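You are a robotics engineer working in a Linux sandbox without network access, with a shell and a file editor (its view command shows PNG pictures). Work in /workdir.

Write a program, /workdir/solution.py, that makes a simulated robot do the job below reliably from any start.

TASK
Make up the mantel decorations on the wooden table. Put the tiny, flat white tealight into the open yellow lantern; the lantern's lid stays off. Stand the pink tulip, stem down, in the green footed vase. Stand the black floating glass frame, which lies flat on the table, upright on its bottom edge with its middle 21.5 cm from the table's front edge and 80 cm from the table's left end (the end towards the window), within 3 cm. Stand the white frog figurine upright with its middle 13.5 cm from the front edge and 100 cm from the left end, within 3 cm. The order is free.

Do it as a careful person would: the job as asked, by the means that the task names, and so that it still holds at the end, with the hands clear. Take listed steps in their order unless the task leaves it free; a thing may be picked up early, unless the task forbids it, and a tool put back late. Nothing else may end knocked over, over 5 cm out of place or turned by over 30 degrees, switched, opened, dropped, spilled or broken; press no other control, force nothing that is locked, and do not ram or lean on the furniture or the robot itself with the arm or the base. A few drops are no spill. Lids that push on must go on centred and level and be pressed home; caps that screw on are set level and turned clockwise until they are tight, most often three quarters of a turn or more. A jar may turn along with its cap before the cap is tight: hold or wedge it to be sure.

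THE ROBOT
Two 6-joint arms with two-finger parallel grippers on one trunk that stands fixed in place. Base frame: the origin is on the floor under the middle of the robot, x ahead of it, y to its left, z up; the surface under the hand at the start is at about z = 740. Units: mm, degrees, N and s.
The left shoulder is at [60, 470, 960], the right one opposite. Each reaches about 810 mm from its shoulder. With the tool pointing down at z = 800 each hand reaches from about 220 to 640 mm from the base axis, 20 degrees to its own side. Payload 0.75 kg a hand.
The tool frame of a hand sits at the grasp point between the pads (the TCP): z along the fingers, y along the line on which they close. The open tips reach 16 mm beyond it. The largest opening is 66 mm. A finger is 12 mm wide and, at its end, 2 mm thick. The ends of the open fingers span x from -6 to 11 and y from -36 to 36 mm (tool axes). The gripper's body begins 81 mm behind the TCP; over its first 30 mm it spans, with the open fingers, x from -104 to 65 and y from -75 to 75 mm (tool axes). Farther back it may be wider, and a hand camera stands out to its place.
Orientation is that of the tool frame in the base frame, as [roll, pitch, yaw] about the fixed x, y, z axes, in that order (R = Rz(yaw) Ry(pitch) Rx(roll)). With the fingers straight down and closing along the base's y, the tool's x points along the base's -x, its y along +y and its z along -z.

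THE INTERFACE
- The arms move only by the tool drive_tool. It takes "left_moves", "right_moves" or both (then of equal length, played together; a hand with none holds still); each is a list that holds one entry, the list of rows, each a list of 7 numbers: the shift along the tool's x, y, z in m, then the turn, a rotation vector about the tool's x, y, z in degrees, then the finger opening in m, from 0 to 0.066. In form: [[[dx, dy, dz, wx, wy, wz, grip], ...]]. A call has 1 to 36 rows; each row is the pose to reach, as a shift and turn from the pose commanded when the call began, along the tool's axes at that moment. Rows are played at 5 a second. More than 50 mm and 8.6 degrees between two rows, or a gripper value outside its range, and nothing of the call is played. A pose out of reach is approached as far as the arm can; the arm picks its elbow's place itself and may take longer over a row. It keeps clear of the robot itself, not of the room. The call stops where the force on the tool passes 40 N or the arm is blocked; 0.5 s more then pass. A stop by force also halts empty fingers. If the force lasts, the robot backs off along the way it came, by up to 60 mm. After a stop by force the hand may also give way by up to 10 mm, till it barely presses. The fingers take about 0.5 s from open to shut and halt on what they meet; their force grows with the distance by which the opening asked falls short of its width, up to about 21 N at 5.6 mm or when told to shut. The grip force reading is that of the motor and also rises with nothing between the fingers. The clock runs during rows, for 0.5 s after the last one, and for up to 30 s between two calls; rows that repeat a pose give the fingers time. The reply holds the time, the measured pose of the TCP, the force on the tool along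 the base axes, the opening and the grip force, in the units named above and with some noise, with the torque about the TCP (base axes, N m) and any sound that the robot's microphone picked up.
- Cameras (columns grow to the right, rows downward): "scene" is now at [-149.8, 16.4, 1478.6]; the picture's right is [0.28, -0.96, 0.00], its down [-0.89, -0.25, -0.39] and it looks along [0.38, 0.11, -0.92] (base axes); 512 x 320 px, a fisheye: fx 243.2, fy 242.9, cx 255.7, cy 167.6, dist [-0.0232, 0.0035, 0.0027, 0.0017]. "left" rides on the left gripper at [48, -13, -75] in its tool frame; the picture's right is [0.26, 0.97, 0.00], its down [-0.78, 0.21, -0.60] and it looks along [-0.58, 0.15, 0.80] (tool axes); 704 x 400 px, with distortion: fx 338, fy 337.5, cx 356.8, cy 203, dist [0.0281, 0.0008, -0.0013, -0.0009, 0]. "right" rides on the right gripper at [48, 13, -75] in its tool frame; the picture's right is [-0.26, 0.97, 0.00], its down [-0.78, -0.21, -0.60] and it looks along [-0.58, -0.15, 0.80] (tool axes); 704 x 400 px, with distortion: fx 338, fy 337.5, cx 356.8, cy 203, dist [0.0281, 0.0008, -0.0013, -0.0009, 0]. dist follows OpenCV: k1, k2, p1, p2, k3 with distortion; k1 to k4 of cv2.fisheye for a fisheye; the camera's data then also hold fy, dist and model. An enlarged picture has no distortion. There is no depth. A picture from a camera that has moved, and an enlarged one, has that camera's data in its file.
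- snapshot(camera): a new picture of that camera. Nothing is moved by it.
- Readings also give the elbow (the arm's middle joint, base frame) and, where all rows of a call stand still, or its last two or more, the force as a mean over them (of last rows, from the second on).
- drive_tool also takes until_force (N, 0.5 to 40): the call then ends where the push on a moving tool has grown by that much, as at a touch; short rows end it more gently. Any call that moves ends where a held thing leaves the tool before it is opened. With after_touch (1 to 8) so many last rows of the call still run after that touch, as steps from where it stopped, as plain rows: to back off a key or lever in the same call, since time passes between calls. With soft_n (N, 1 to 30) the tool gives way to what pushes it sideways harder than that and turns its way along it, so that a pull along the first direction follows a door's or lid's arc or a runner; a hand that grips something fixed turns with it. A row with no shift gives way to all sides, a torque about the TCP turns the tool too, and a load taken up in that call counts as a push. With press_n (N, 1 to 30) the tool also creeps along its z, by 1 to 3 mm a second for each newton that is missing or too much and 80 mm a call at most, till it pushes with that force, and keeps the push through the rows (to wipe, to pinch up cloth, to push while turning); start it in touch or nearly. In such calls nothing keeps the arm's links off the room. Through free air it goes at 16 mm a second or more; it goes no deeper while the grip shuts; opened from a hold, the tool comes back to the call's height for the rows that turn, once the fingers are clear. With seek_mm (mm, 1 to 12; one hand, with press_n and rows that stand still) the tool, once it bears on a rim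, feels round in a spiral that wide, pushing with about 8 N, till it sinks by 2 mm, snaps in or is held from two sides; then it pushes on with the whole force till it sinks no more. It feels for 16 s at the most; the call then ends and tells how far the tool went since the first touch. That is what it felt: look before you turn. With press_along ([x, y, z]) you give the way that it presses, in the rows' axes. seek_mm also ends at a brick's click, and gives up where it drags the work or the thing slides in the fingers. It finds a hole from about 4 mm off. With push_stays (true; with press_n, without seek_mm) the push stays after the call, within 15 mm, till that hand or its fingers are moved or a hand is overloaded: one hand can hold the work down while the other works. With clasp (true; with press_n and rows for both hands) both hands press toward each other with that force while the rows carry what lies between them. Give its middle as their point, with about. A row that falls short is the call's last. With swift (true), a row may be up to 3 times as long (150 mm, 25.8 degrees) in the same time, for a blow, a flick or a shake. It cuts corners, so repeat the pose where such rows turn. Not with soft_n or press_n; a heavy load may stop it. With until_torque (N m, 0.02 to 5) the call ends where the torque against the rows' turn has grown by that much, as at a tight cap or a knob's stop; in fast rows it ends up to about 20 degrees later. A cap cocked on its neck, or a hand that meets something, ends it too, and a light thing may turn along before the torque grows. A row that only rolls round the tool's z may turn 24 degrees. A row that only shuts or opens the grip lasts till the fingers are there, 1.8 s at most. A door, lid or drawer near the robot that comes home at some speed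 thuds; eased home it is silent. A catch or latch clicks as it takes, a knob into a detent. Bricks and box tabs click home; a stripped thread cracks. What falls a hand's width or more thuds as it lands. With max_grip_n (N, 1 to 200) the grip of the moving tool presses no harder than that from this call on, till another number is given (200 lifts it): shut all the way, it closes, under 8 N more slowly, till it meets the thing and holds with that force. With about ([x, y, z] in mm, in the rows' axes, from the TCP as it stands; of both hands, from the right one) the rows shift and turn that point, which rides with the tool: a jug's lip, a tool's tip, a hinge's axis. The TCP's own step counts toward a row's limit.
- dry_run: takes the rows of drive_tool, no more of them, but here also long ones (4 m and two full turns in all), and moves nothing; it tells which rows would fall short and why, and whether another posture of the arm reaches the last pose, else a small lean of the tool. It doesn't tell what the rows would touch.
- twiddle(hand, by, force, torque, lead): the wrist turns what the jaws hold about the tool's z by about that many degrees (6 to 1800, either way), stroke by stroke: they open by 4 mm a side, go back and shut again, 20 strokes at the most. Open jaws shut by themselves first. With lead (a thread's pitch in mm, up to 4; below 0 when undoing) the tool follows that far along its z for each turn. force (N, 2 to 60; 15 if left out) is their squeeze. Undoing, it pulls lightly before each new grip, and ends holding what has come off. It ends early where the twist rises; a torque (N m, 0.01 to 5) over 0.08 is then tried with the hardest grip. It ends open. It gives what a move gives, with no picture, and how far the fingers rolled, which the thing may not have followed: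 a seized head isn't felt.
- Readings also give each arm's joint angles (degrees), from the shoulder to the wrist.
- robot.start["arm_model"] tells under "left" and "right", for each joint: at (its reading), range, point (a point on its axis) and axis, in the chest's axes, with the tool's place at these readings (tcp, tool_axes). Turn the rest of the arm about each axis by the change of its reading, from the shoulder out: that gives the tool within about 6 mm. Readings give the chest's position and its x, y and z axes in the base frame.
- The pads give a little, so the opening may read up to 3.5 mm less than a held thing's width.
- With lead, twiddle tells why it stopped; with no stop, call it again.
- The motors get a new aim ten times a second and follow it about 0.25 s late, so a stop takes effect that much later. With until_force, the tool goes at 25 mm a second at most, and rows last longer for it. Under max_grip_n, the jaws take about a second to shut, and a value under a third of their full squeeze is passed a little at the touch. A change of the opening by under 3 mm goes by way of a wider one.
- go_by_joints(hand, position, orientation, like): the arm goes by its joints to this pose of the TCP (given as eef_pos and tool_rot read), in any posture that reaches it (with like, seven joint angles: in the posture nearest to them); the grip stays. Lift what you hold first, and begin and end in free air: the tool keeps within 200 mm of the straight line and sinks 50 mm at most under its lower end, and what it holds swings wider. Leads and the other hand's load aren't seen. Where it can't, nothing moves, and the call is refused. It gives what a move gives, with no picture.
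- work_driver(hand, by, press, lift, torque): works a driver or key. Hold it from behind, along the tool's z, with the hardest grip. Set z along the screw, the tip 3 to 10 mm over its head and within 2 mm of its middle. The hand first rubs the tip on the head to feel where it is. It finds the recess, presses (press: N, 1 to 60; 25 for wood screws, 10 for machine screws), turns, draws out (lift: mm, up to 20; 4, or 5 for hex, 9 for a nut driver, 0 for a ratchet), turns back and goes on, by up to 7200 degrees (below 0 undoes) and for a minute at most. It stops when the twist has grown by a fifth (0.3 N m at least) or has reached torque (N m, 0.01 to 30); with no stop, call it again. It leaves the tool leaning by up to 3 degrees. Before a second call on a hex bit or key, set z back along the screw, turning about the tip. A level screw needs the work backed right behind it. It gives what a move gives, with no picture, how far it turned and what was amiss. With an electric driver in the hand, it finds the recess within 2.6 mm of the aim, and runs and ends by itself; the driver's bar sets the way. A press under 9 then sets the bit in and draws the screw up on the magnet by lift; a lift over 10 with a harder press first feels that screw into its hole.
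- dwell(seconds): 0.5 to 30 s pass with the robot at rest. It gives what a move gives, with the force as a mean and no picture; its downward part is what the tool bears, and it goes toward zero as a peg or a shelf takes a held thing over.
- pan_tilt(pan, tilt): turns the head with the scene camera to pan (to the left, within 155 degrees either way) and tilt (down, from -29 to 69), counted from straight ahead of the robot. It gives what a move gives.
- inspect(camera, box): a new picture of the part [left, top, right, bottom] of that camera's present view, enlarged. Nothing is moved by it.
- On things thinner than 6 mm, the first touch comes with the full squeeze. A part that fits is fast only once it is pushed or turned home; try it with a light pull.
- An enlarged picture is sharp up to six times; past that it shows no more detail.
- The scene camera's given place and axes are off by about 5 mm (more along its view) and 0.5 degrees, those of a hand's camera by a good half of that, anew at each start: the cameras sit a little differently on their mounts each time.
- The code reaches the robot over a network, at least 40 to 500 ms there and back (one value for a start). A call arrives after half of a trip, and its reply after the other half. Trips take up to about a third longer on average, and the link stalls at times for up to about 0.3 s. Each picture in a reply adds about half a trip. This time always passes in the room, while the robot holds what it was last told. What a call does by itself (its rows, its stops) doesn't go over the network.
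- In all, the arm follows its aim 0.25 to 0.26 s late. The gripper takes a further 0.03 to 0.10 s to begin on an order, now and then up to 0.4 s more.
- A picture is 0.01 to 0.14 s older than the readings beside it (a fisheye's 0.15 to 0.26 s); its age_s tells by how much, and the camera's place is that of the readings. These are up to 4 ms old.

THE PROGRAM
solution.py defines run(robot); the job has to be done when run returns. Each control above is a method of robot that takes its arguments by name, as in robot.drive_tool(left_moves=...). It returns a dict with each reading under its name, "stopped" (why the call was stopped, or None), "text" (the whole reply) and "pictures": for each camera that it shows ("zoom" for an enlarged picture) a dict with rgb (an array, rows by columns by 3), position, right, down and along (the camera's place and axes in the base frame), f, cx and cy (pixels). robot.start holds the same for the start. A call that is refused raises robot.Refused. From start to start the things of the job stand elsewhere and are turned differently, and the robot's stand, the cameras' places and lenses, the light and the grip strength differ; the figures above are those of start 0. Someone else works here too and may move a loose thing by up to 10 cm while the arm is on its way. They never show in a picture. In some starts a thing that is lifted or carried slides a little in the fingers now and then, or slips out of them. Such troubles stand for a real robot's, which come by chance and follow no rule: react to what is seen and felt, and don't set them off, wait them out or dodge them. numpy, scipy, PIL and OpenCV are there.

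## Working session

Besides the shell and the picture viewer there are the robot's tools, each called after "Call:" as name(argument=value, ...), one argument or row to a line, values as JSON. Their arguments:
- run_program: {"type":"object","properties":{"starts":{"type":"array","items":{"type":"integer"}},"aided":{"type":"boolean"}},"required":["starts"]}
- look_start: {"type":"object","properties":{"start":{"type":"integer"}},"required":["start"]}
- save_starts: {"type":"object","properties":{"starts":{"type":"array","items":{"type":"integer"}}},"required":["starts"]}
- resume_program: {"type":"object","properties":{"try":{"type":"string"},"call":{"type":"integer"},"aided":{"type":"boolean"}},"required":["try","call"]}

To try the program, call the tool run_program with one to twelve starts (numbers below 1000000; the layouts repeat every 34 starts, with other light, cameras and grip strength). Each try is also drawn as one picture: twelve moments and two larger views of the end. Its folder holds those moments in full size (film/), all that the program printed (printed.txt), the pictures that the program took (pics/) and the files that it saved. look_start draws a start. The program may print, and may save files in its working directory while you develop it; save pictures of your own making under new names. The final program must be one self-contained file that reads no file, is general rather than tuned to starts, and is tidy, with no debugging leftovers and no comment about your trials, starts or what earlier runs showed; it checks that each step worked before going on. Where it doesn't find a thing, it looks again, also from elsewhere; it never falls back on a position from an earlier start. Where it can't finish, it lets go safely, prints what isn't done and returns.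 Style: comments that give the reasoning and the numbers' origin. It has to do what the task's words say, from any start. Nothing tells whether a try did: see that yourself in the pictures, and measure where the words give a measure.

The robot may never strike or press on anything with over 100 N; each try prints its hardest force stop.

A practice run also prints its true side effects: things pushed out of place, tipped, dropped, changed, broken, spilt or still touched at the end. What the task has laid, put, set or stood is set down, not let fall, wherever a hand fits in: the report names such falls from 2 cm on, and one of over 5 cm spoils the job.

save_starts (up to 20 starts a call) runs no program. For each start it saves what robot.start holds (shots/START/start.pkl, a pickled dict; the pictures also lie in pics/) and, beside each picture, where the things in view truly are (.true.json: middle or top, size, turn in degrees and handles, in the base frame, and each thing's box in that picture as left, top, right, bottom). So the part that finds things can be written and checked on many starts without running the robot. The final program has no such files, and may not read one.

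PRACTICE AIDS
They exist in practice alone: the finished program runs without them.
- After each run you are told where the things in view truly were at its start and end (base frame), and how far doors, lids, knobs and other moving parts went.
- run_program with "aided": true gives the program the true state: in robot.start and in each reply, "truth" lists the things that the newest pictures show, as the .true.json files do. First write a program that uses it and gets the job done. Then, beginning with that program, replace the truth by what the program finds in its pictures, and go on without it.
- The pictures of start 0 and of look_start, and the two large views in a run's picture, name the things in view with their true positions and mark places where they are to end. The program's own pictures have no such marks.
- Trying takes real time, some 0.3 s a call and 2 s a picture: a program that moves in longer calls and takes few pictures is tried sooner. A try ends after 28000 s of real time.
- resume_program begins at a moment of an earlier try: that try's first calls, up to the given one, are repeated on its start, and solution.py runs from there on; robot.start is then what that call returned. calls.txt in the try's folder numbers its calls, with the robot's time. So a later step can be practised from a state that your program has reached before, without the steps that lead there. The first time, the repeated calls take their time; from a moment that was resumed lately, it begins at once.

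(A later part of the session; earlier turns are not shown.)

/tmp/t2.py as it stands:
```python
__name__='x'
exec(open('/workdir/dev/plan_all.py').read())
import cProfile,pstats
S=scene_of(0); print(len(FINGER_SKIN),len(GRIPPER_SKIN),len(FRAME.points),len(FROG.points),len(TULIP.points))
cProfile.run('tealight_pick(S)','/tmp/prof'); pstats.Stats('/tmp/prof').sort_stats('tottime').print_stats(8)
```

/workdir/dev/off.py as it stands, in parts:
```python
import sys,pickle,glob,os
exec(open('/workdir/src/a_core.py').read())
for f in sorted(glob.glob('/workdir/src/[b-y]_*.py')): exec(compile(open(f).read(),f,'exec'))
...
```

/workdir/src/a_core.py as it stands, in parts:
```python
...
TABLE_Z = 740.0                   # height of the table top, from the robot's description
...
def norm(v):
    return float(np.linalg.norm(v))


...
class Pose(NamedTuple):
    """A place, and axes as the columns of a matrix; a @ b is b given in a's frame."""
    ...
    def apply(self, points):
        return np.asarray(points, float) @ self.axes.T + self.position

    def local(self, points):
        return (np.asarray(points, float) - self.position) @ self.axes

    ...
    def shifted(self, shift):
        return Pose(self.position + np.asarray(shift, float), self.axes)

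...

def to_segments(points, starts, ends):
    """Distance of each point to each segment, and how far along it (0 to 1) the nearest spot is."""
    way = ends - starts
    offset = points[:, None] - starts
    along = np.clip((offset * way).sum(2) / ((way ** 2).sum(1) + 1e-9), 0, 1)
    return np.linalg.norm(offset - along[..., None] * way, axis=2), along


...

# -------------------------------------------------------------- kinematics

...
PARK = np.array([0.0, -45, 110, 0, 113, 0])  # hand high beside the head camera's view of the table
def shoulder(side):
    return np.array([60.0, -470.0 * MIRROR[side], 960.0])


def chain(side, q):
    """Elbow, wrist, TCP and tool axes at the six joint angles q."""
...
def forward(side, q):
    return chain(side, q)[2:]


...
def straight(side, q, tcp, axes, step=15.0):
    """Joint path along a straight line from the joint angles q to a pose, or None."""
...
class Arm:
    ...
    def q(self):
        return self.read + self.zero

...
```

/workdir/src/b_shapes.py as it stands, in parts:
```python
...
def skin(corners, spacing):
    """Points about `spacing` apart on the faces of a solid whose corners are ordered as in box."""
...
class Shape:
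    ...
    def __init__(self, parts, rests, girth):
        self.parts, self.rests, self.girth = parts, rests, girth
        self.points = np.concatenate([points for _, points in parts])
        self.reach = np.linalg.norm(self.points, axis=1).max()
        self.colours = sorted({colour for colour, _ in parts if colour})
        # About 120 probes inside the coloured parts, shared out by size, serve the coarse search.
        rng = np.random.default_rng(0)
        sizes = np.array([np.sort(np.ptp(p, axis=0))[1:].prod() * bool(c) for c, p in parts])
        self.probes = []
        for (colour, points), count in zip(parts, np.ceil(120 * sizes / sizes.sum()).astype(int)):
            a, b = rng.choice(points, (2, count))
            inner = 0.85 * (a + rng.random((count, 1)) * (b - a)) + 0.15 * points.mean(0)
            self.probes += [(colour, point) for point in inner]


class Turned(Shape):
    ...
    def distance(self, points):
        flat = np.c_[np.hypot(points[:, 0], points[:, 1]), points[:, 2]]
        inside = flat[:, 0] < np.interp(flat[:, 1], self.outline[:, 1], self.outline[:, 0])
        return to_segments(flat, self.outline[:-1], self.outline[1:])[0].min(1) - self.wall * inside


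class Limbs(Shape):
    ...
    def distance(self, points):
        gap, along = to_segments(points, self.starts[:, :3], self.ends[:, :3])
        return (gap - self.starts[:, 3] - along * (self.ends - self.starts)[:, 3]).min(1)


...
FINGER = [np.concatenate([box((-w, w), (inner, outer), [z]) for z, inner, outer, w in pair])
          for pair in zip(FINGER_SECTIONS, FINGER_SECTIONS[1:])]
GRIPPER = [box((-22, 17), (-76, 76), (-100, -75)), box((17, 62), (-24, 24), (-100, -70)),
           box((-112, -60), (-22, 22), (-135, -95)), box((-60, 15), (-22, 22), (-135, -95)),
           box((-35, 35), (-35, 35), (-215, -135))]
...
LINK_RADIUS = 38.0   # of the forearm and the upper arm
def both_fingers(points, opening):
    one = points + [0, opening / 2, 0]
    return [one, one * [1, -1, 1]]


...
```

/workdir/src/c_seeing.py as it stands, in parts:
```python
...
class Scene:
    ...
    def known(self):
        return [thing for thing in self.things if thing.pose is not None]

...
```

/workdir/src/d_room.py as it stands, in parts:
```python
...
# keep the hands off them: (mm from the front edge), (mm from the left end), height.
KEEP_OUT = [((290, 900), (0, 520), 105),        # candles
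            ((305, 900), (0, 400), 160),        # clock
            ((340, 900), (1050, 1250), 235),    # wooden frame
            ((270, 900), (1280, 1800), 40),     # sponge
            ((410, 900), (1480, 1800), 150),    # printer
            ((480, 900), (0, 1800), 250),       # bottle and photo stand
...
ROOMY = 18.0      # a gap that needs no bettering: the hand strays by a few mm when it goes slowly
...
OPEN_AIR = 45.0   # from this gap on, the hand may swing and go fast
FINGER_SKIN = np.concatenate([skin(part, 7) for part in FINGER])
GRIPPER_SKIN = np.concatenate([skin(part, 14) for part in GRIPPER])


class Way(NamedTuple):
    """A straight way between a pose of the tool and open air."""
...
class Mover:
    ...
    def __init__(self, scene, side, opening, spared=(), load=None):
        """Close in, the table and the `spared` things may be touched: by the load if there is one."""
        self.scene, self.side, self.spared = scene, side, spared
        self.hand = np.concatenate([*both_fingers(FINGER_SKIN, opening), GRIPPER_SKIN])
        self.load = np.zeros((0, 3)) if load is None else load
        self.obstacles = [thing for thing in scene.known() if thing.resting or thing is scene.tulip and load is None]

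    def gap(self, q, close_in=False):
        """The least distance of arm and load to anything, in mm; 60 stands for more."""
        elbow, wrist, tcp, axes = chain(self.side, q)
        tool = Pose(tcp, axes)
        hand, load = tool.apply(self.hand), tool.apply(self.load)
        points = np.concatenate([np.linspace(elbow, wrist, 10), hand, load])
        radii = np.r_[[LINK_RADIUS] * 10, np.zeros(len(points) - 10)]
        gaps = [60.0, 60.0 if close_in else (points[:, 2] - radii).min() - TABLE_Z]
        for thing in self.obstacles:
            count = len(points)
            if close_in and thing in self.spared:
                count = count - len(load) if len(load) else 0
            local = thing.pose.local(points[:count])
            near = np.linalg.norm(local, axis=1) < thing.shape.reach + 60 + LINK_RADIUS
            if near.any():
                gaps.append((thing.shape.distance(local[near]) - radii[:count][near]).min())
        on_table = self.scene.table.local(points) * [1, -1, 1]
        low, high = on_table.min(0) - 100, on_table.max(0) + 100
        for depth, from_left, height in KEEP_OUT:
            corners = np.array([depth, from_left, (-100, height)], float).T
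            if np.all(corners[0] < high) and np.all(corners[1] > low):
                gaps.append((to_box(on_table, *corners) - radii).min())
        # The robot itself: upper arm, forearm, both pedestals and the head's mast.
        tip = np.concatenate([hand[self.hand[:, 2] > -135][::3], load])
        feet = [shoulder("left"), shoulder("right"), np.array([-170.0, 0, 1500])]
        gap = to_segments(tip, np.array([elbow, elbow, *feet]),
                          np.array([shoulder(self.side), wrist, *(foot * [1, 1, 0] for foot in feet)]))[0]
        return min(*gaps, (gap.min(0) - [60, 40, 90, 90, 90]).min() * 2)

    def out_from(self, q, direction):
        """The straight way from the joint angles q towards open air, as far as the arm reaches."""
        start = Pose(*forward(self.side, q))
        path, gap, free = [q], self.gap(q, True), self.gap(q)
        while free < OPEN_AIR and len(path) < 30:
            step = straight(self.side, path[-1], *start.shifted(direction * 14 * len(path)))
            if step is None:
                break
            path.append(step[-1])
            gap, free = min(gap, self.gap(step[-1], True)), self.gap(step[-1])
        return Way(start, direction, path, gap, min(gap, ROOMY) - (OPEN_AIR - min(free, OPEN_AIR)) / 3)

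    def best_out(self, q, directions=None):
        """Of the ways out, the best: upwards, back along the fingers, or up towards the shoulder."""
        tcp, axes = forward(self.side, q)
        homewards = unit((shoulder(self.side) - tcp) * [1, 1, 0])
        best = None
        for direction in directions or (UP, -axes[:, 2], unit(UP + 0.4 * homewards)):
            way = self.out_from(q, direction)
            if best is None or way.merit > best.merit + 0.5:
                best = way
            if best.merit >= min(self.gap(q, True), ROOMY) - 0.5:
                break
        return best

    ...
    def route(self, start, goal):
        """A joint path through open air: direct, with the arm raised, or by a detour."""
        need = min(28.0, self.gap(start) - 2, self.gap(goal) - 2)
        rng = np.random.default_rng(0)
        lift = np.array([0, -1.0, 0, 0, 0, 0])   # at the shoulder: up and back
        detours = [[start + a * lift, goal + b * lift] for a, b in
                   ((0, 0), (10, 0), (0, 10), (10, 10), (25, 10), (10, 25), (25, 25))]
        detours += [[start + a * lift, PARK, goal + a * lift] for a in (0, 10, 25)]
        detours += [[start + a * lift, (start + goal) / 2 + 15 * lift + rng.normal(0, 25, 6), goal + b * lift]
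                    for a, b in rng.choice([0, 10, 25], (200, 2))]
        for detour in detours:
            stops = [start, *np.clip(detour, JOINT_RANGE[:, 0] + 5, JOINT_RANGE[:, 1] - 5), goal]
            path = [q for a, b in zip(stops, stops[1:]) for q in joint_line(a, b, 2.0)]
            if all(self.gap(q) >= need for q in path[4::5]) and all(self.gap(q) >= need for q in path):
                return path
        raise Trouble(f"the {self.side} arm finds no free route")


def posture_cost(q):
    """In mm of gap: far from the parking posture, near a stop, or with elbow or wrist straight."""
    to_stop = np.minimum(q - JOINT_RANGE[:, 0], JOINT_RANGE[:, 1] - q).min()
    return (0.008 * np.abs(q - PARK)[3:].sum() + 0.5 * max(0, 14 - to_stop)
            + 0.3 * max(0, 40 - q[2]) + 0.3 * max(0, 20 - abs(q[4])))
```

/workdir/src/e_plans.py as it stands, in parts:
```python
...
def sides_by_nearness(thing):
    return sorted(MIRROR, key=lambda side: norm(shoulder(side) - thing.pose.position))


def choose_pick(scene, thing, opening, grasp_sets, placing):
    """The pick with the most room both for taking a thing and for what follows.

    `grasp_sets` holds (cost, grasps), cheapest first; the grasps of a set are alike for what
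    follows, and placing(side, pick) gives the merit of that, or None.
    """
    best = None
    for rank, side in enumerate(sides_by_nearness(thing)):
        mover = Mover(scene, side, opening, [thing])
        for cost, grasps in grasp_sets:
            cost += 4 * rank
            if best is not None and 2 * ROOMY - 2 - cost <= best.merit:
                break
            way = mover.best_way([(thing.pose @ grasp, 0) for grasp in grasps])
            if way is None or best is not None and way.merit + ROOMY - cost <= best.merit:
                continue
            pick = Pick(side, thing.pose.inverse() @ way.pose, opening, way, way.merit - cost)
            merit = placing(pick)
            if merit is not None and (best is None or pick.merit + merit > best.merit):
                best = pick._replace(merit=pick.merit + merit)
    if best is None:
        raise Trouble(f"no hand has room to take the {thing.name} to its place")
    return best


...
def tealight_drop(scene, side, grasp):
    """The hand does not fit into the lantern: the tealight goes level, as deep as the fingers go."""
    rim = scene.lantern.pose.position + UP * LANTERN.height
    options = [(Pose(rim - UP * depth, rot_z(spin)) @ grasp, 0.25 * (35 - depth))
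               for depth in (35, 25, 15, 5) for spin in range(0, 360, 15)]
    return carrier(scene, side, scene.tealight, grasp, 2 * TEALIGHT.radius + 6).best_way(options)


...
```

```bash
cd /workdir && python3 - <<'E'
s=open('src/a_core.py').read()
a=s.index("def to_segments("); b=s.index("# -------------------------------------------------------------- kinematics")
s=s[:a]+'''def lengths(vectors):
    return np.sqrt(np.einsum("ij,ij->i", vectors, vectors))


def to_segments(points, starts, ends):
    """For each segment (rows) and point: the distance, and how far along (0 to 1) the nearest spot is."""
    way = ends - starts
    span = (way ** 2).sum(1, keepdims=True) + 1e-9
    onto = way @ points.T - (way * starts).sum(1, keepdims=True)
    along = np.clip(onto / span, 0, 1)
    square = lengths(points) ** 2 - 2 * starts @ points.T + (starts ** 2).sum(1, keepdims=True)
    return np.sqrt(np.abs(square + along * (along * span - 2 * onto))), along


def to_box(points, low, high):
    return lengths(np.maximum(0, np.maximum(low - points, points - high)))


'''+s[b:]
open('src/a_core.py','w').write(s)
s=open('src/b_shapes.py').read()
s=s.replace("self.outline[1:])[0].min(1) - self.wall","self.outline[1:])[0].min(0) - self.wall")
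s=s.replace("return (gap - self.starts[:, 3] - along * (self.ends - self.starts)[:, 3]).min(1)","return (gap - self.starts[:, 3:] - along * (self.ends - self.starts)[:, 3:]).min(0)")
s=s.replace("np.linalg.norm(self.points, axis=1).max()","lengths(self.points).max()")
open('src/b_shapes.py','w').write(s)
s=open('src/d_room.py').read()
s=s.replace('''KEEP_OUT = [((290, 900), (0, 520), 105),        # candles
            ((305, 900), (0, 400), 160),        # clock
''','''KEEP_OUT = [((294, 900), (450, 508), 88),       # cream candle
            ((315, 900), (330, 490), 122),      # green candle, and both flames
            ((305, 900), (0, 260), 160),        # clock
''')
s=s.replace('''FINGER_SKIN = np.concatenate([skin(part, 7) for part in FINGER])
GRIPPER_SKIN = np.concatenate([skin(part, 14) for part in GRIPPER])
''','''FINGER_SKIN = np.unique(np.concatenate([skin(part, 11) for part in FINGER]).round(), axis=0)
GRIPPER_SKIN = np.concatenate([skin(part, 18) for part in GRIPPER])
''')
a=s.index("    def gap(self"); b=s.index("    def best_out(")
s=s[:a]+'''    def gaps(self, q):
        """The least distances (mm, up to 60) of arm and load: to what they must not touch, and to all."""
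        elbow, wrist, tcp, axes = chain(self.side, q)
        links = elbow + np.outer(np.arange(10) / 9, wrist - elbow)
        points = np.concatenate([links, Pose(tcp, axes).apply(self.body)])
        radii = np.r_[[LINK_RADIUS] * 10, np.zeros(len(self.body))]
        hard, soft = [60.0], [(points[:, 2] - radii).min() - TABLE_Z]
        for thing in self.obstacles:
            near = np.flatnonzero(lengths(points - thing.pose.position) - radii < thing.shape.reach + 60)
            if len(near):
                gap = thing.shape.distance(thing.pose.local(points[near])) - radii[near]
                soft.append(gap.min())
                hard.append(gap[near < self.first_free].min(initial=60) if thing in self.spared else gap.min())
        on_table = self.scene.table.local(points) * [1, -1, 1]
        extent = np.array([(min(column) - 100, max(column) + 100) for column in on_table[::8].T.tolist()]).T
        for depth, from_left, height in KEEP_OUT:
            low, high = np.array([depth, from_left, (-100, height)], float).T
            if np.all(low < extent[1]) and np.all(high > extent[0]):
                hard.append((to_box(on_table, low, high) - radii).min())
        # The robot itself: upper arm, forearm, both pedestals and the head's mast. Its own
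        # parts move together, so half the gap will do.
        posts = np.array([shoulder("left"), shoulder("right"), (-170, 0, 1500)])
        gap = to_segments(points[10:][self.body[:, 2] > -135][::2], np.array([elbow, elbow, *posts]),
                          np.array([shoulder(self.side), wrist, *posts * [1, 1, 0]]))[0]
        hard.append(2 * (gap.min(1) - [60, 40, 90, 90, 90]).min())
        return min(hard), min(hard + soft)

    def out_from(self, q, direction):
        """The straight way from the joint angles q towards open air, as far as the arm reaches."""
        start = Pose(*forward(self.side, q))
        path, (gap, free) = [q], self.gaps(q)
        while free < OPEN_AIR and len(path) < 30:
            step = straight(self.side, path[-1], *start.shifted(direction * 14 * len(path)))
            if step is None:
                break
            path.append(step[-1])
            here, free = self.gaps(step[-1])
            gap = min(gap, here)
        return Way(start, direction, path, gap, min(gap, ROOMY) - (OPEN_AIR - min(free, OPEN_AIR)) / 3)

'''+s[b:]
s=s.replace('''        self.hand = np.concatenate([*both_fingers(FINGER_SKIN, opening), GRIPPER_SKIN])
        self.load = np.zeros((0, 3)) if load is None else load
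''','''        self.body = np.concatenate([*both_fingers(FINGER_SKIN, opening), GRIPPER_SKIN])
        self.first_free = 0 if load is None else 10 + len(self.body)   # of the points in `gaps`
        if load is not None:
            self.body = np.concatenate([self.body, load])
''')
s=s.replace("self.gap(q, True)","self.gaps(q)[0]")
s=s.replace("self.gap(start) - 2, self.gap(goal) - 2","self.gaps(start)[1] - 2, self.gaps(goal)[1] - 2")
s=s.replace("if all(self.gap(q) >= need for q in path[4::5]) and all(self.gap(q) >= need for q in path):","if all(self.gaps(q)[1] >= need for q in path[4::5] + path):")
s=s.replace('''    """In mm of gap: far from the parking posture, near a stop, or with elbow or wrist straight."""''','''    """In mm of gap: for a twisted wrist, a joint near its stop, and a straight elbow or wrist."""''')
s=s.replace("0.008 * np.abs(q - PARK)[3:].sum()","0.012 * np.abs(q[3:] - [0, 50, 0]).sum()")
open('src/d_room.py','w').write(s)
s=open('src/e_plans.py').read()
s=s.replace('''0.25 * (35 - depth))
               for depth in (35, 25, 15, 5)''','''0.45 * (25 - depth))
               for depth in (25, 15, 5)''')
s=s.replace('''    best = None
    for rank, side in enumerate(sides_by_nearness(thing)):''','''    # Where the thing lies close to another, no way of placing it has more room than that.
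    hope = min([ROOMY] + [other.shape.distance(other.pose.local(thing.points())).min()
                          for other in scene.known() if other is not thing]) - 2
    best = None
    for rank, side in enumerate(sides_by_nearness(thing)):''')
s=s.replace("2 * ROOMY - 2 - cost <= best.merit","ROOMY - 2 + hope - cost <= best.merit").replace("way.merit + ROOMY - cost <= best.merit","way.merit + hope - cost <= best.merit")
s=s.replace('''    best = None
    for poses, goal, cost in options:
        if best is not None and ROOMY - cost <= best.merit:''','''    best, hope = None, min(holder.gaps(q)[0], ROOMY) - 3
    for poses, goal, cost in options:
        if best is not None and hope - cost <= best.merit:''')
open('src/e_plans.py','w').write(s)
s=open('dev/plan_all.py').read()
open('dev/plan_all.py','w').write(s)
E
python3 /tmp/t2.py | head -18; (python3 dev/plan_all.py $(seq 0 16) > /tmp/p1.txt & python3 dev/plan_all.py $(seq 17 33) > /tmp/p2.txt; wait); cat /tmp/p1.txt /tmp/p2.txt > /tmp/p.txt; grep -A1 -E 'teal' /tmp/p.txt | grep -v '^--'| paste - - | cut -c1-250
```

```text
184 398 144 880 880
Mon Dec 21 20:20:50 2026    /tmp/prof

         461967 function calls in 3.541 seconds

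   Ordered by: internal time
   List reduced from 136 to 8 due to restriction <8>

   ncalls  tottime  percall  cumtime  percall filename:lineno(function)
      803    0.623    0.001    2.798    0.003 /workdir/src/d_room.py:45(gaps)
     2979    0.473    0.000    0.789    0.000 <string>:98(to_segments)
    33292    0.238    0.000    0.238    0.000 {method 'reduce' of 'numpy.ufunc' objects}
      984    0.204    0.000    0.455    0.000 <string>:143(inverse)
     8366    0.182    0.000    0.182    0.000 {built-in method numpy._core._multiarray_umath.c_einsum}
    33586    0.138    0.000    0.138    0.000 {built-in method numpy.array}
     8366    0.100    0.000    0.315    0.000 <string>:94(lengths)

  teal left 2.8s gap 16 m 14 tilt 10 hd 45 xh -135 z 760 dir 0 n12 q [17, 18, 137, -24, 22, 84]	       put gap 15 m 10 tilt 10 hd -45 xh 135 z 960 dir 0 n5 q [44, 15, 90, 0, 65, -1] | lift gap 16 n11 routes 36 42
  teal left 3.3s gap 21 m 17 tilt 20 hd 75 xh 75 z 760 dir 0 n14 q [42, 20, 135, -30, 38, -37]	       put gap 19 m 8 tilt 20 hd 135 xh 135 z 970 dir 0 n4 q [44, 28, 69, 0, 103, -1] | lift gap 22 n14 routes 30 39
  teal left 1.7s gap 17 m 17 tilt 0 hd 170 xh 165 z 759 dir 0 n11 q [8, 16, 139, 0, 25, -7]	       put gap 18 m 13 tilt 0 hd 160 xh 150 z 959 dir 0 n5 q [31, 31, 64, 0, 85, 1] | lift gap 17 n11 routes 31 46
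  teal left 3.4s gap 20 m 16 tilt 10 hd 45 xh -135 z 760 dir 0 n10 q [33, 14, 144, -28, 21, 103]	       put gap 15 m 10 tilt 10 hd -45 xh 135 z 960 dir 0 n5 q [44, 18, 86, 0, 66, -1] | lift gap 20 n8 routes 45 57
  teal left 5.2s gap 20 m 17 tilt 10 hd 30 xh -150 z 760 dir 0 n17 q [38, 31, 110, -16, 37, 80]	       put gap 15 m 10 tilt 10 hd -30 xh 150 z 960 dir 0 n5 q [30, 29, 68, 0, 73, 0] | lift gap 20 n16 routes 38 43
  teal left 1.3s gap 22 m 17 tilt 0 hd -9 xh 165 z 759 dir 0 n8 q [11, 11, 151, 0, 18, -4]	       put gap 18 m 13 tilt 0 hd -40 xh 135 z 959 dir 0 n5 q [50, 10, 97, 0, 73, 5] | lift gap 22 n8 routes 36 36
  teal left 1.1s gap 26 m 18 tilt 0 hd 156 xh 165 z 759 dir 0 n8 q [20, 18, 135, 0, 27, 5]	       put gap 18 m 13 tilt 0 hd 138 xh 135 z 959 dir 0 n5 q [40, 29, 67, 0, 84, -5] | lift gap 26 n8 routes 35 50
  teal left 1.0s gap 48 m 18 tilt 0 hd 160 xh 165 z 759 dir 0 n5 q [21, 21, 130, 0, 30, 6]	       put gap 18 m 13 tilt 0 hd 108 xh 135 z 959 dir 0 n5 q [39, 30, 66, 0, 84, -6] | lift gap 48 n5 routes 39 56
  teal left 1.8s gap 27 m 17 tilt 0 hd -6 xh 135 z 759 dir 0 n7 q [8, 17, 138, 0, 25, -37]	       put gap 12 m 10 tilt 0 hd 30 xh 150 z 949 dir 22 n7 q [36, 49, 34, 0, 97, 6] | lift gap 27 n7 routes 37 71
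  teal left 2.5s gap 18 m 16 tilt 10 hd -45 xh 135 z 760 dir 10 n7 q [-8, 22, 127, 19, 26, -69]	       put gap 15 m 10 tilt 10 hd -45 xh 135 z 960 dir 0 n5 q [42, 11, 95, 1, 63, -4] | lift gap 21 n11 routes 39 35
  teal left 1.0s gap 28 m 17 tilt 0 hd -171 xh -150 z 759 dir 0 n8 q [-11, 12, 148, 0, 20, 19]	       put gap 18 m 13 tilt 0 hd 108 xh 150 z 959 dir 0 n5 q [34, 10, 97, 0, 73, 4] | lift gap 28 n8 routes 36 47
  teal left 1.2s gap 32 m 18 tilt 0 hd 177 xh -180 z 759 dir 0 n6 q [2, 27, 117, 0, 36, 2]	       put gap 18 m 13 tilt 0 hd 152 xh 150 z 959 dir 0 n5 q [31, 17, 87, 0, 76, 1] | lift gap 32 n5 routes 35 33
  teal left 4.7s gap 18 m 16 tilt 10 hd 15 xh 15 z 760 dir 0 n18 q [35, 25, 122, -17, 28, -115]	       put gap 15 m 10 tilt 10 hd 150 xh 150 z 960 dir 0 n5 q [31, 36, 55, 0, 98, 1] | lift gap 18 n16 routes 66 71
  teal left 1.2s gap 28 m 18 tilt 0 hd 177 xh 150 z 759 dir 0 n8 q [24, 14, 143, 0, 22, -6]	       put gap 18 m 13 tilt 0 hd -138 xh 135 z 959 dir 0 n5 q [40, 39, 51, 0, 90, -5] | lift gap 28 n8 routes 36 59
  teal left 1.5s gap 42 m 18 tilt 0 hd -42 xh 120 z 759 dir 0 n10 q [51, 27, 118, 0, 36, -9]	       put gap 18 m 13 tilt 0 hd 128 xh 135 z 959 dir 0 n5 q [40, 33, 61, 0, 86, -5] | lift gap 42 n10 routes 30 44
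  teal left 1.3s gap 51 m 18 tilt 0 hd -16 xh 150 z 759 dir 0 n5 q [23, 20, 131, 0, 29, -7]	       put gap 18 m 13 tilt 0 hd 42 xh 135 z 959 dir 0 n5 q [41, 36, 55, 0, 88, -4] | lift gap 58 n5 routes 39 56
  teal left 1.2s gap 39 m 18 tilt 0 hd 138 xh 120 z 759 dir 0 n12 q [52, 26, 119, 0, 35, -8]	       put gap 18 m 13 tilt 0 hd 137 xh 135 z 959 dir 0 n5 q [40, 28, 70, 0, 83, -5] | lift gap 39 n12 routes 29 39
  teal left 3.3s gap 17 m 15 tilt 0 hd 174 xh 45 z 759 dir 22 n6 q [5, 18, 135, 0, 27, -130]	       put gap 18 m 13 tilt 0 hd -79 xh 135 z 959 dir 0 n5 q [44, 17, 86, 0, 76, -1] | lift gap 19 n11 routes 67 72
  teal left 1.9s gap 21 m 17 tilt 0 hd 164 xh -165 z 759 dir 0 n8 q [21, 14, 144, 0, 22, 36]	       put gap 18 m 13 tilt 0 hd 45 xh 135 z 959 dir 0 n5 q [38, 24, 76, 0, 80, -7] | lift gap 21 n8 routes 36 49
  teal left 1.6s gap 31 m 17 tilt 0 hd 148 xh 150 z 759 dir 0 n6 q [30, 11, 150, 0, 19, 0]	       put gap 18 m 13 tilt 0 hd 119 xh 120 z 959 dir 0 n5 q [56, 18, 86, 0, 77, -4] | lift gap 31 n5 routes 40 55
  teal left 1.9s gap 21 m 16 tilt 0 hd 179 xh 135 z 759 dir 0 n11 q [1, 10, 152, 0, 18, -44]	       put gap 18 m 13 tilt 0 hd -168 xh 135 z 959 dir 0 n5 q [49, 9, 98, 0, 73, 4] | lift gap 21 n9 routes 30 41
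  teal left 1.3s gap 24 m 18 tilt 0 hd 158 xh 150 z 759 dir 0 n9 q [24, 26, 119, 0, 35, -6]	       put gap 18 m 13 tilt 0 hd 128 xh 135 z 959 dir 0 n5 q [41, 32, 63, 0, 85, -4] | lift gap 24 n9 routes 32 44
  teal left 1.7s gap 21 m 17 tilt 0 hd -16 xh 75 z 759 dir 0 n11 q [23, 20, 131, 0, 29, -82]	       put gap 18 m 13 tilt 0 hd 24 xh 135 z 959 dir 0 n5 q [39, 20, 83, 0, 78, -6] | lift gap 21 n11 routes 43 50
  teal left 2.0s gap 19 m 16 tilt 0 hd -32 xh 15 z 759 dir 0 n16 q [34, 32, 107, 0, 41, -131]	       put gap 18 m 13 tilt 0 hd 126 xh 150 z 959 dir 0 n5 q [33, 39, 50, 0, 91, 3] | lift gap 19 n16 routes 68 75
  teal left 1.0s gap 21 m 17 tilt 0 hd 5 xh 165 z 759 dir 0 n8 q [-5, 12, 149, 0, 20, -20]	       put gap 18 m 13 tilt 0 hd -26 xh 135 z 959 dir 0 n5 q [43, 0, 109, 0, 70, -2] | lift gap 21 n8 routes 36 31
  teal left 1.1s gap 20 m 17 tilt 0 hd 25 xh 105 z 759 dir 0 n11 q [29, 17, 138, 0, 25, -46]	       put gap 18 m 13 tilt 0 hd 110 xh 135 z 959 dir 0 n5 q [48, 16, 89, 0, 76, 3] | lift gap 23 n11 routes 31 37
  teal left 1.9s gap 36 m 17 tilt 20 hd -60 xh 120 z 760 dir 0 n12 q [52, 38, 98, 6, 25, -13]	       put gap 19 m 9 tilt 20 hd -45 xh 135 z 970 dir 0 n4 q [44, 43, 43, 0, 74, -1] | lift gap 36 n8 routes 36 53
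  teal left 2.6s gap 21 m 16 tilt 10 hd 15 xh 15 z 760 dir 0 n17 q [48, 24, 124, -19, 29, -101]	       put gap 15 m 10 tilt 10 hd 135 xh 135 z 960 dir 0 n5 q [40, 33, 61, -1, 96, -5] | lift gap 21 n16 routes 60 62
  teal left 1.4s gap 21 m 18 tilt 0 hd -17 xh 165 z 759 dir 0 n8 q [16, 14, 143, 0, 23, 1]	       put gap 18 m 13 tilt 0 hd -44 xh 135 z 959 dir 0 n5 q [39, 20, 82, 0, 78, -6] | lift gap 21 n8 routes 36 46
  teal left 3.9s gap 21 m 18 tilt 10 hd 165 xh 165 z 760 dir 0 n11 q [23, 34, 102, 2, 53, 6]	       put gap 15 m 9 tilt 10 hd 75 xh 75 z 960 dir 22 n6 q [44, 45, 40, -9, 100, -62] | lift gap 22 n10 routes 34 43
  teal left 4.6s gap 18 m 16 tilt 10 hd 30 xh -150 z 760 dir 0 n17 q [55, 27, 118, -17, 36, 99]	       put gap 15 m 10 tilt 10 hd -45 xh 135 z 960 dir 0 n5 q [41, 19, 85, 1, 67, -4] | lift gap 18 n16 routes 46 53
  teal left 2.3s gap 16 m 16 tilt 30 hd 135 xh 135 z 760 dir 0 n15 q [23, 43, 90, -11, 75, -17]	       put gap 15 m 5 tilt 30 hd 180 xh 180 z 970 dir 0 n4 q [34, 31, 68, 17, 106, 35] | lift gap 19 n15 routes 37 37
  teal left 2.6s gap 18 m 16 tilt 20 hd 15 xh 15 z 760 dir 0 n18 q [58, 27, 121, -38, 32, -75]	       put gap 19 m 8 tilt 20 hd 180 xh 180 z 970 dir 0 n4 q [36, 40, 48, 12, 107, 38] | lift gap 18 n19 routes 53 74
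  teal left 3.0s gap 20 m 16 tilt 10 hd -15 xh -15 z 760 dir 0 n13 q [47, 22, 129, -14, 22, -135]	       put gap 15 m 10 tilt 10 hd 135 xh 135 z 960 dir 0 n5 q [39, 30, 66, -1, 94, -6] | lift gap 20 n13 routes 75 82
```

```bash
cd /workdir && grep TROUBLE /tmp/p.txt; grep -A1 -E 'tulip' /tmp/p.txt | grep -v '^--'| paste - - | cut -c1-250; grep -A1 -E 'frame' /tmp/p.txt | grep -v '^--'| paste - - | cut -c1-250;  grep -A1 -E 'frog' /tmp/p.txt | grep -v '^--'| paste - - | cut -c1-200 | awk 'NR%3==0'
```

```text
   tulip TROUBLE no hand has room to take the tulip to its place
   tulip TROUBLE no hand has room to take the tulip to its place
   tulip TROUBLE no hand has room to take the tulip to its place
   tulip TROUBLE no hand has room to take the tulip to its place
   tulip TROUBLE no hand has room to take the tulip to its place
   tulip TROUBLE no hand has room to take the tulip to its place
   tulip TROUBLE no hand has room to take the tulip to its place
   tulip TROUBLE no hand has room to take the tulip to its place
  tulip left 1.5s gap 15 m 14 tilt 20 hd 0 xh -180 z 759 dir 0 n13 q [28, 38, 97, -20, 29, 44]	       put gap 19 m 14 tilt 107 hd -80 xh -80 z 1003 dir 0 n15 q [-21, 33, 109, 93, 110, -140] | lift gap 0 n13 routes 36 78
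  tulip left 2.2s gap 15 m 12 tilt 20 hd 0 xh -0 z 759 dir 0 n14 q [25, 30, 114, -26, 19, -132]	       put gap 20 m 16 tilt 107 hd -50 xh 130 z 1003 dir 0 n15 q [-49, 13, 156, 85, 108, 12] | lift gap 0 n14 routes 77 118
   tulip TROUBLE no hand has room to take the tulip to its place	  frame right 2.7s gap 51 m 16 tilt 20 hd 90 xh -90 z 776 dir 0 n6 q [28, 58, 53, 20, 61, -70]
   tulip TROUBLE no hand has room to take the tulip to its place	  frame right 0.7s gap 60 m 17 tilt 0 hd -162 xh -90 z 775 dir 0 n6 q [36, 42, 82, 0, 56, -54]
   tulip TROUBLE no hand has room to take the tulip to its place	  frame right 2.2s gap 51 m 16 tilt 20 hd 90 xh -90 z 776 dir 0 n6 q [28, 58, 53, 20, 61, -70]
  tulip left 2.2s gap 15 m 12 tilt 20 hd 0 xh -0 z 759 dir 0 n11 q [25, 30, 114, -26, 19, -132]	       put gap 20 m 16 tilt 107 hd -50 xh 130 z 1003 dir 0 n15 q [-40, 20, 137, 97, 106, 24] | lift gap 0 n12 routes 76 115
  tulip left 1.2s gap 12 m 11 tilt 20 hd 0 xh -180 z 759 dir 0 n13 q [25, 45, 83, -15, 35, 36]	       put gap 19 m 16 tilt 107 hd -30 xh -30 z 1003 dir 0 n15 q [-6, 21, 135, -34, -87, 14] | lift gap 0 n17 routes 40 68
  tulip left 1.1s gap 15 m 15 tilt 20 hd 0 xh -180 z 759 dir 0 n14 q [25, 45, 83, -15, 35, 36]	       put gap 19 m 16 tilt 107 hd -20 xh -20 z 1003 dir 0 n15 q [-6, 21, 136, -25, -86, 10] | lift gap 0 n18 routes 39 66
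   tulip TROUBLE no hand has room to take the tulip to its place	  frame right 1.0s gap 60 m 17 tilt 10 hd 90 xh -90 z 776 dir 0 n6 q [27, 55, 56, 10, 64, -67]
  tulip left 1.3s gap 15 m 15 tilt 20 hd 0 xh -180 z 759 dir 0 n11 q [20, 42, 89, -13, 31, 30]	       put gap 19 m 16 tilt 107 hd -10 xh -10 z 1003 dir 0 n15 q [-13, 20, 136, -22, -86, 9] | lift gap 0 n12 routes 39 62
   tulip TROUBLE no hand has room to take the tulip to its place	  frame right 0.6s gap 60 m 17 tilt 0 hd -114 xh -90 z 775 dir 0 n6 q [44, 55, 57, 0, 68, -46]
  tulip left 1.0s gap 4 m 4 tilt 10 hd 0 xh -180 z 759 dir 0 n15 q [14, 36, 98, -4, 36, 18]	       put gap 35 m 14 tilt 97 hd -30 xh -30 z 1003 dir 0 n15 q [-65, 5, 151, 88, 99, -156] | lift gap 0 n18 routes 34 67
  tulip left 2.1s gap 10 m 8 tilt 20 hd 0 xh -0 z 759 dir 0 n15 q [16, 34, 107, -15, 21, -152]	       put gap 20 m 16 tilt 107 hd -50 xh 130 z 1003 dir 0 n15 q [-45, 20, 138, 92, 108, 23] | lift gap 0 n14 routes 83 117
  tulip left 1.6s gap 11 m 9 tilt 22 hd -26 xh 4 z 759 dir 0 n15 q [24, 37, 101, 1, 20, -155]	       put gap 21 m 16 tilt 107 hd -60 xh 118 z 1003 dir 0 n15 q [-25, 22, 133, 102, 103, 26] | lift gap 0 n13 routes 80 113
  tulip left 1.1s gap 7 m 5 tilt 22 hd -26 xh 4 z 759 dir 0 n16 q [24, 37, 101, 1, 20, -155]	       put gap 21 m 16 tilt 107 hd -60 xh 118 z 1003 dir 0 n15 q [-38, 13, 154, 86, 108, 13] | lift gap 0 n15 routes 80 115
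  tulip left 1.0s gap 15 m 15 tilt 20 hd 0 xh -180 z 759 dir 0 n12 q [25, 45, 83, -15, 35, 36]	       put gap 19 m 16 tilt 107 hd -30 xh -30 z 1003 dir 0 n15 q [-15, 22, 133, -43, -89, 18] | lift gap 0 n12 routes 40 70
  tulip left 0.7s gap 4 m 3 tilt 10 hd -0 xh -180 z 759 dir 0 n16 q [26, 41, 88, -7, 42, 31]	       put gap 35 m 16 tilt 97 hd -20 xh -20 z 1003 dir 0 n15 q [1, 1, 158, -20, -77, 7] | lift gap 0 n18 routes 37 60
  tulip left 1.8s gap 15 m 14 tilt 20 hd 0 xh -180 z 759 dir 0 n13 q [28, 38, 97, -20, 29, 44]	       put gap 19 m 15 tilt 107 hd -80 xh -80 z 1003 dir 0 n15 q [-23, 34, 105, 91, 111, -138] | lift gap 0 n19 routes 36 75
  tulip left 1.0s gap 11 m 3 tilt 22 hd -26 xh 4 z 759 dir 0 n16 q [20, 29, 117, 10, 12, -167]	       put gap 21 m 16 tilt 107 hd -50 xh 128 z 1003 dir 0 n15 q [-46, 18, 143, 90, 108, 21] | lift gap 0 n14 routes 82 117
  tulip left 2.2s gap 15 m 13 tilt 20 hd 0 xh -0 z 759 dir 0 n11 q [31, 33, 108, -26, 24, -126]	       put gap 20 m 16 tilt 107 hd -60 xh 120 z 1003 dir 0 n15 q [-26, 18, 141, 99, 105, 21] | lift gap 0 n12 routes 72 110
  tulip left 2.6s gap 15 m 12 tilt 20 hd 0 xh -0 z 759 dir 0 n11 q [25, 30, 114, -26, 19, -132]	       put gap 20 m 16 tilt 107 hd -50 xh 130 z 1003 dir 0 n15 q [-35, 19, 140, 101, 104, 22] | lift gap 0 n12 routes 76 114
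   tulip TROUBLE no hand has room to take the tulip to its place	  frame right 0.8s gap 60 m 17 tilt 10 hd 90 xh -90 z 776 dir 0 n6 q [27, 55, 56, 10, 64, -67]
  tulip left 1.3s gap 15 m 12 tilt 20 hd 0 xh 0 z 759 dir 0 n14 q [22, 36, 102, -18, 24, -143]	       put gap 20 m 16 tilt 107 hd -50 xh 130 z 1003 dir 0 n15 q [-39, 18, 141, 97, 106, 21] | lift gap 0 n14 routes 79 117
  tulip left 1.0s gap 11 m 11 tilt 22 hd -26 xh -176 z 759 dir 0 n15 q [16, 41, 92, 8, 25, 11]	       put gap 20 m 13 tilt 107 hd 70 xh 68 z 1003 dir 0 n15 q [32, 28, 120, -89, 111, 147] | lift gap 0 n14 routes 36 61
  tulip left 2.3s gap 15 m 11 tilt 20 hd 0 xh -0 z 759 dir 0 n11 q [18, 28, 118, -23, 16, -141]	       put gap 20 m 16 tilt 107 hd -40 xh 140 z 1003 dir 0 n15 q [-43, 22, 132, 104, 102, 26] | lift gap 0 n12 routes 80 129
  tulip left 1.7s gap 15 m 13 tilt 20 hd 0 xh 0 z 759 dir 0 n13 q [28, 38, 97, -20, 29, -136]	       put gap 20 m 16 tilt 107 hd -60 xh 120 z 1003 dir 0 n15 q [-34, 19, 140, 92, 107, 22] | lift gap 0 n13 routes 76 114
  tulip left 0.8s gap 6 m 5 tilt 22 hd -26 xh -176 z 759 dir 0 n16 q [32, 50, 72, -4, 35, 37]	       put gap 20 m 16 tilt 107 hd -20 xh -22 z 1003 dir 0 n15 q [17, 22, 133, -2, -82, 2] | lift gap 0 n15 routes 43 59
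  tulip left 2.3s gap 15 m 12 tilt 20 hd 0 xh -0 z 759 dir 0 n11 q [20, 42, 89, -13, 31, -150]	       put gap 20 m 16 tilt 107 hd -50 xh 130 z 1003 dir 0 n15 q [-31, 22, 132, 106, 101, 26] | lift gap 0 n12 routes 80 118
  tulip left 1.6s gap 15 m 12 tilt 20 hd 0 xh 0 z 759 dir 0 n14 q [22, 36, 102, -18, 24, -143]	       put gap 20 m 16 tilt 107 hd -50 xh 130 z 1003 dir 0 n15 q [-32, 20, 136, 104, 102, 24] | lift gap 0 n14 routes 79 116
  tulip left 1.6s gap 15 m 13 tilt 20 hd 0 xh -0 z 759 dir 0 n13 q [25, 45, 83, -15, 35, -144]	       put gap 20 m 16 tilt 107 hd -60 xh 120 z 1003 dir 0 n15 q [-31, 17, 144, 94, 106, 19] | lift gap 0 n13 routes 78 111
   tulip TROUBLE no hand has room to take the tulip to its place	  frame right 0.5s gap 60 m 17 tilt 0 hd -162 xh -90 z 775 dir 0 n6 q [36, 42, 82, 0, 56, -54]
  tulip left 1.8s gap 15 m 12 tilt 20 hd 0 xh 0 z 759 dir 0 n13 q [22, 36, 102, -18, 24, -143]	       put gap 20 m 16 tilt 107 hd -50 xh 130 z 1003 dir 0 n15 q [-32, 20, 138, 104, 103, 22] | lift gap 0 n13 routes 79 116
   tulip TROUBLE no hand has room to take the tulip to its place	  frame right 0.4s gap 60 m 17 tilt 0 hd -162 xh -90 z 775 dir 0 n6 q [36, 42, 82, 0, 56, -54]
  tulip left 1.2s gap 13 m 11 tilt 20 hd 0 xh 0 z 759 dir 0 n14 q [22, 36, 102, -18, 24, -143]	       put gap 20 m 16 tilt 107 hd -50 xh 130 z 1003 dir 0 n15 q [-44, 14, 152, 90, 107, 15] | lift gap 0 n14 routes 79 114
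  frame right 4.4s gap 60 m 17 tilt 0 hd 38 xh -90 z 775 dir 0 n6 q [33, 50, 67, 0, 63, -57]	       carry m 11 yaw -90 zmax 966 q [66, 38, 92, -106, 72, 43] min|q5| 36 route 47
  frame right 0.4s gap 60 m 17 tilt 0 hd 45 xh -90 z 775 dir 0 n6 q [40, 48, 71, 0, 61, -50]	       carry m 16 yaw -90 zmax 966 q [73, 43, 83, -100, 77, 37] min|q5| 43 route 46
  frame right 2.7s gap 51 m 16 tilt 20 hd 90 xh -90 z 776 dir 0 n6 q [28, 58, 53, 20, 61, -70]	       carry m 14 yaw -90 zmax 966 q [58, 39, 90, -129, 52, 53] min|q5| 11 route 51
  frame right 0.7s gap 60 m 17 tilt 0 hd -162 xh -90 z 775 dir 0 n6 q [36, 42, 82, 0, 56, -54]	       carry m 16 yaw -90 zmax 966 q [71, 36, 97, -103, 77, 44] min|q5| 37 route 43
  frame right 2.2s gap 51 m 16 tilt 20 hd 90 xh -90 z 776 dir 0 n6 q [28, 58, 53, 20, 61, -70]	       carry m 14 yaw -90 zmax 966 q [58, 39, 90, -129, 52, 53] min|q5| 11 route 51
  frame right 1.1s gap 60 m 17 tilt 10 hd 90 xh -90 z 776 dir 0 n6 q [37, 44, 80, 10, 51, -59]	       carry m 16 yaw -90 zmax 966 q [72, 37, 94, -109, 69, 45] min|q5| 29 route 53
  frame right 0.9s gap 60 m 17 tilt 10 hd 90 xh -90 z 776 dir 0 n6 q [27, 55, 56, 10, 64, -67]	       carry m 15 yaw -90 zmax 966 q [58, 37, 94, -121, 60, 50] min|q5| 20 route 50
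  frame right 1.0s gap 60 m 17 tilt 10 hd 90 xh -90 z 776 dir 0 n6 q [27, 55, 56, 10, 64, -67]	       carry m 15 yaw -90 zmax 966 q [58, 37, 94, -121, 60, 50] min|q5| 20 route 50
  frame right 1.0s gap 60 m 17 tilt 10 hd 90 xh -90 z 776 dir 0 n6 q [27, 55, 56, 10, 64, -67]	       carry m 15 yaw -90 zmax 966 q [58, 37, 94, -121, 60, 50] min|q5| 20 route 50
  frame right 1.9s gap 51 m 16 tilt 20 hd 90 xh -90 z 776 dir 0 n6 q [28, 58, 53, 20, 61, -70]	       carry m 14 yaw -90 zmax 966 q [58, 39, 90, -129, 52, 53] min|q5| 11 route 51
  frame right 0.6s gap 60 m 17 tilt 0 hd -114 xh -90 z 775 dir 0 n6 q [44, 55, 57, 0, 68, -46]	       carry m 16 yaw -90 zmax 966 q [75, 51, 66, -97, 77, 28] min|q5| 48 route 50
  frame right 0.5s gap 60 m 16 tilt 10 hd 90 xh -90 z 776 dir 0 n6 q [38, 58, 50, 9, 66, -55]	       carry m 16 yaw -90 zmax 966 q [68, 48, 73, -108, 63, 35] min|q5| 33 route 62
  frame right 0.5s gap 60 m 16 tilt 10 hd 90 xh -90 z 776 dir 0 n6 q [38, 58, 50, 9, 66, -55]	       carry m 16 yaw -90 zmax 966 q [68, 48, 73, -108, 63, 35] min|q5| 33 route 62
  frame right 0.6s gap 60 m 17 tilt 0 hd 38 xh -90 z 775 dir 0 n6 q [33, 50, 67, 0, 63, -57]	       carry m 16 yaw -90 zmax 966 q [66, 38, 92, -106, 72, 43] min|q5| 36 route 47
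  frame right 0.4s gap 60 m 17 tilt 0 hd 38 xh -90 z 775 dir 0 n6 q [33, 50, 67, 0, 63, -57]	       carry m 16 yaw -90 zmax 966 q [66, 38, 92, -106, 72, 43] min|q5| 36 route 47
  frame right 1.3s gap 60 m 17 tilt 10 hd 90 xh -90 z 776 dir 0 n6 q [27, 55, 56, 10, 64, -67]	       carry m 15 yaw -90 zmax 966 q [58, 37, 94, -121, 60, 50] min|q5| 20 route 50
  frame right 2.0s gap 60 m 17 tilt 0 hd 38 xh -90 z 775 dir 0 n6 q [33, 50, 67, 0, 63, -57]	       carry m 11 yaw -90 zmax 966 q [66, 38, 92, -106, 72, 43] min|q5| 36 route 47
  frame right 0.6s gap 60 m 17 tilt 0 hd 38 xh -90 z 775 dir 0 n6 q [33, 50, 67, 0, 63, -57]	       carry m 16 yaw -90 zmax 966 q [66, 38, 92, -106, 72, 43] min|q5| 36 route 47
  frame right 0.4s gap 60 m 17 tilt 0 hd 45 xh -90 z 775 dir 0 n6 q [40, 48, 71, 0, 61, -50]	       carry m 16 yaw -90 zmax 966 q [73, 43, 83, -100, 77, 37] min|q5| 43 route 46
  frame right 7.1s gap 60 m 17 tilt 0 hd -162 xh -90 z 775 dir 0 n6 q [36, 42, 82, 0, 56, -54]	       carry m 12 yaw -75 zmax 966 q [68, 29, 110, -120, 67, 56] min|q5| 37 route 43
  frame right 1.2s gap 60 m 17 tilt 10 hd 90 xh -90 z 776 dir 0 n6 q [37, 44, 80, 10, 51, -59]	       carry m 16 yaw -90 zmax 966 q [72, 37, 94, -109, 69, 45] min|q5| 29 route 53
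  frame right 0.8s gap 60 m 17 tilt 10 hd 90 xh -90 z 776 dir 0 n6 q [27, 55, 56, 10, 64, -67]	       carry m 15 yaw -90 zmax 966 q [58, 37, 94, -121, 60, 50] min|q5| 20 route 50
  frame right 0.4s gap 60 m 17 tilt 0 hd -146 xh -90 z 775 dir 0 n6 q [37, 56, 54, 0, 70, -53]	       carry m 16 yaw -90 zmax 966 q [68, 45, 78, -102, 72, 35] min|q5| 41 route 50
  frame right 1.6s gap 51 m 16 tilt 20 hd 90 xh -90 z 776 dir 0 n6 q [28, 58, 53, 20, 61, -70]	       carry m 14 yaw -90 zmax 966 q [58, 39, 90, -129, 52, 53] min|q5| 11 route 51
  frame right 0.4s gap 60 m 17 tilt 0 hd -114 xh -90 z 775 dir 0 n6 q [44, 55, 57, 0, 68, -46]	       carry m 16 yaw -90 zmax 966 q [75, 51, 66, -97, 77, 28] min|q5| 48 route 50
  frame right 0.5s gap 60 m 17 tilt 0 hd 38 xh -90 z 775 dir 0 n6 q [33, 50, 67, 0, 63, -57]	       carry m 16 yaw -90 zmax 966 q [66, 38, 92, -106, 72, 43] min|q5| 36 route 47
  frame right 5.4s gap 60 m 17 tilt 0 hd -156 xh -90 z 775 dir 0 n6 q [21, 49, 67, 0, 63, -69]	       carry m 10 yaw -90 zmax 966 q [53, 30, 108, -119, 67, 55] min|q5| 23 route 47
  frame right 2.0s gap 51 m 16 tilt 20 hd 90 xh -90 z 776 dir 0 n6 q [28, 58, 53, 20, 61, -70]	       carry m 14 yaw -90 zmax 966 q [58, 39, 90, -129, 52, 53] min|q5| 11 route 51
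  frame right 0.5s gap 60 m 17 tilt 0 hd -146 xh -90 z 775 dir 0 n6 q [37, 56, 54, 0, 70, -53]	       carry m 16 yaw -90 zmax 966 q [68, 45, 78, -102, 72, 35] min|q5| 41 route 50
  frame right 0.9s gap 60 m 17 tilt 10 hd 90 xh -90 z 776 dir 0 n6 q [27, 55, 56, 10, 64, -67]	       carry m 15 yaw -90 zmax 966 q [58, 37, 94, -121, 60, 50] min|q5| 20 route 50
  frame right 0.5s gap 60 m 17 tilt 0 hd -162 xh -90 z 775 dir 0 n6 q [36, 42, 82, 0, 56, -54]	       carry m 16 yaw -90 zmax 966 q [71, 36, 97, -103, 77, 44] min|q5| 37 route 43
  frame right 0.4s gap 60 m 17 tilt 0 hd -146 xh -90 z 775 dir 0 n6 q [37, 56, 54, 0, 70, -53]	       carry m 14 yaw -90 zmax 966 q [68, 45, 78, -102, 72, 35] min|q5| 41 route 50
  frame right 0.4s gap 60 m 17 tilt 0 hd -162 xh -90 z 775 dir 0 n6 q [36, 42, 82, 0, 56, -54]	       carry m 16 yaw -90 zmax 966 q [71, 36, 97, -103, 77, 44] min|q5| 37 route 43
  frame right 0.7s gap 60 m 17 tilt 0 hd -146 xh -90 z 775 dir 0 n6 q [37, 56, 54, 0, 70, -53]	       carry m 16 yaw -90 zmax 966 q [68, 45, 78, -102, 72, 35] min|q5| 41 route 50
  frog right 0.1s gap 60 m 17 tilt 0 hd 17 xh -90 z 816 dir 0 n7 q [7, 15, 122, 0, 43, -83]	       carry m 17 yaw 0 zmax 831 q [36, 34, 84, 0, 61, -54] min|q5| 43 route 44
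  frog right 0.1s gap 42 m 17 tilt 0 hd 19 xh -90 z 816 dir 0 n9 q [24, 23, 107, 0, 49, -66]	       carry m 17 yaw 0 zmax 831 q [45, 22, 106, 0, 52, -45] min|q5| 49 route 36
  frog right 0.1s gap 60 m 17 tilt 0 hd 15 xh -90 z 816 dir 0 n7 q [15, 29, 97, 0, 54, -75]	       carry m 17 yaw 0 zmax 831 q [31, 30, 93, 0, 58, -59] min|q5| 54 route 40
  frog right 0.1s gap 60 m 17 tilt 0 hd -160 xh -90 z 816 dir 0 n7 q [25, 6, 137, 0, 38, -65]	       carry m 17 yaw 0 zmax 831 q [45, 33, 86, 0, 61, -45] min|q5| 38 route 35
  frog right 0.1s gap 60 m 17 tilt 0 hd 2 xh -90 z 816 dir 0 n7 q [2, 18, 117, 0, 45, -88]	       carry m 17 yaw 0 zmax 831 q [35, 23, 104, 0, 53, -55] min|q5| 45 route 46
  frog right 0.1s gap 60 m 17 tilt 0 hd -172 xh -90 z 816 dir 0 n7 q [7, 12, 126, 0, 41, -83]	       carry m 17 yaw 0 zmax 831 q [35, 23, 104, 0, 53, -55] min|q5| 41 route 44
  frog right 0.1s gap 60 m 17 tilt 0 hd -163 xh -90 z 816 dir 0 n7 q [15, 4, 139, 0, 37, -75]	       carry m 17 yaw 0 zmax 831 q [45, 22, 106, 0, 52, -45] min|q5| 37 route 40
  frog right 0.1s gap 60 m 17 tilt 0 hd 10 xh -90 z 816 dir 0 n7 q [14, 21, 112, 0, 47, -76]	       carry m 17 yaw 0 zmax 831 q [36, 34, 84, 0, 61, -54] min|q5| 47 route 40
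  frog right 0.1s gap 60 m 17 tilt 0 hd -176 xh -90 z 816 dir 0 n7 q [7, 18, 118, 0, 45, -83]	       carry m 17 yaw 0 zmax 831 q [19, 23, 104, 0, 53, -71] min|q5| 45 route 44
  frog right 0.1s gap 60 m 17 tilt 0 hd 5 xh -90 z 816 dir 0 n7 q [15, 13, 124, 0, 42, -75]	       carry m 17 yaw 0 zmax 831 q [31, 30, 93, 0, 58, -59] min|q5| 42 route 40
  frog right 0.1s gap 60 m 17 tilt 0 hd 178 xh -90 z 816 dir 0 n7 q [-1, 15, 122, 0, 43, -91]	       carry m 17 yaw 0 zmax 831 q [39, 17, 114, 0, 49, -51] min|q5| 43 route 48
```

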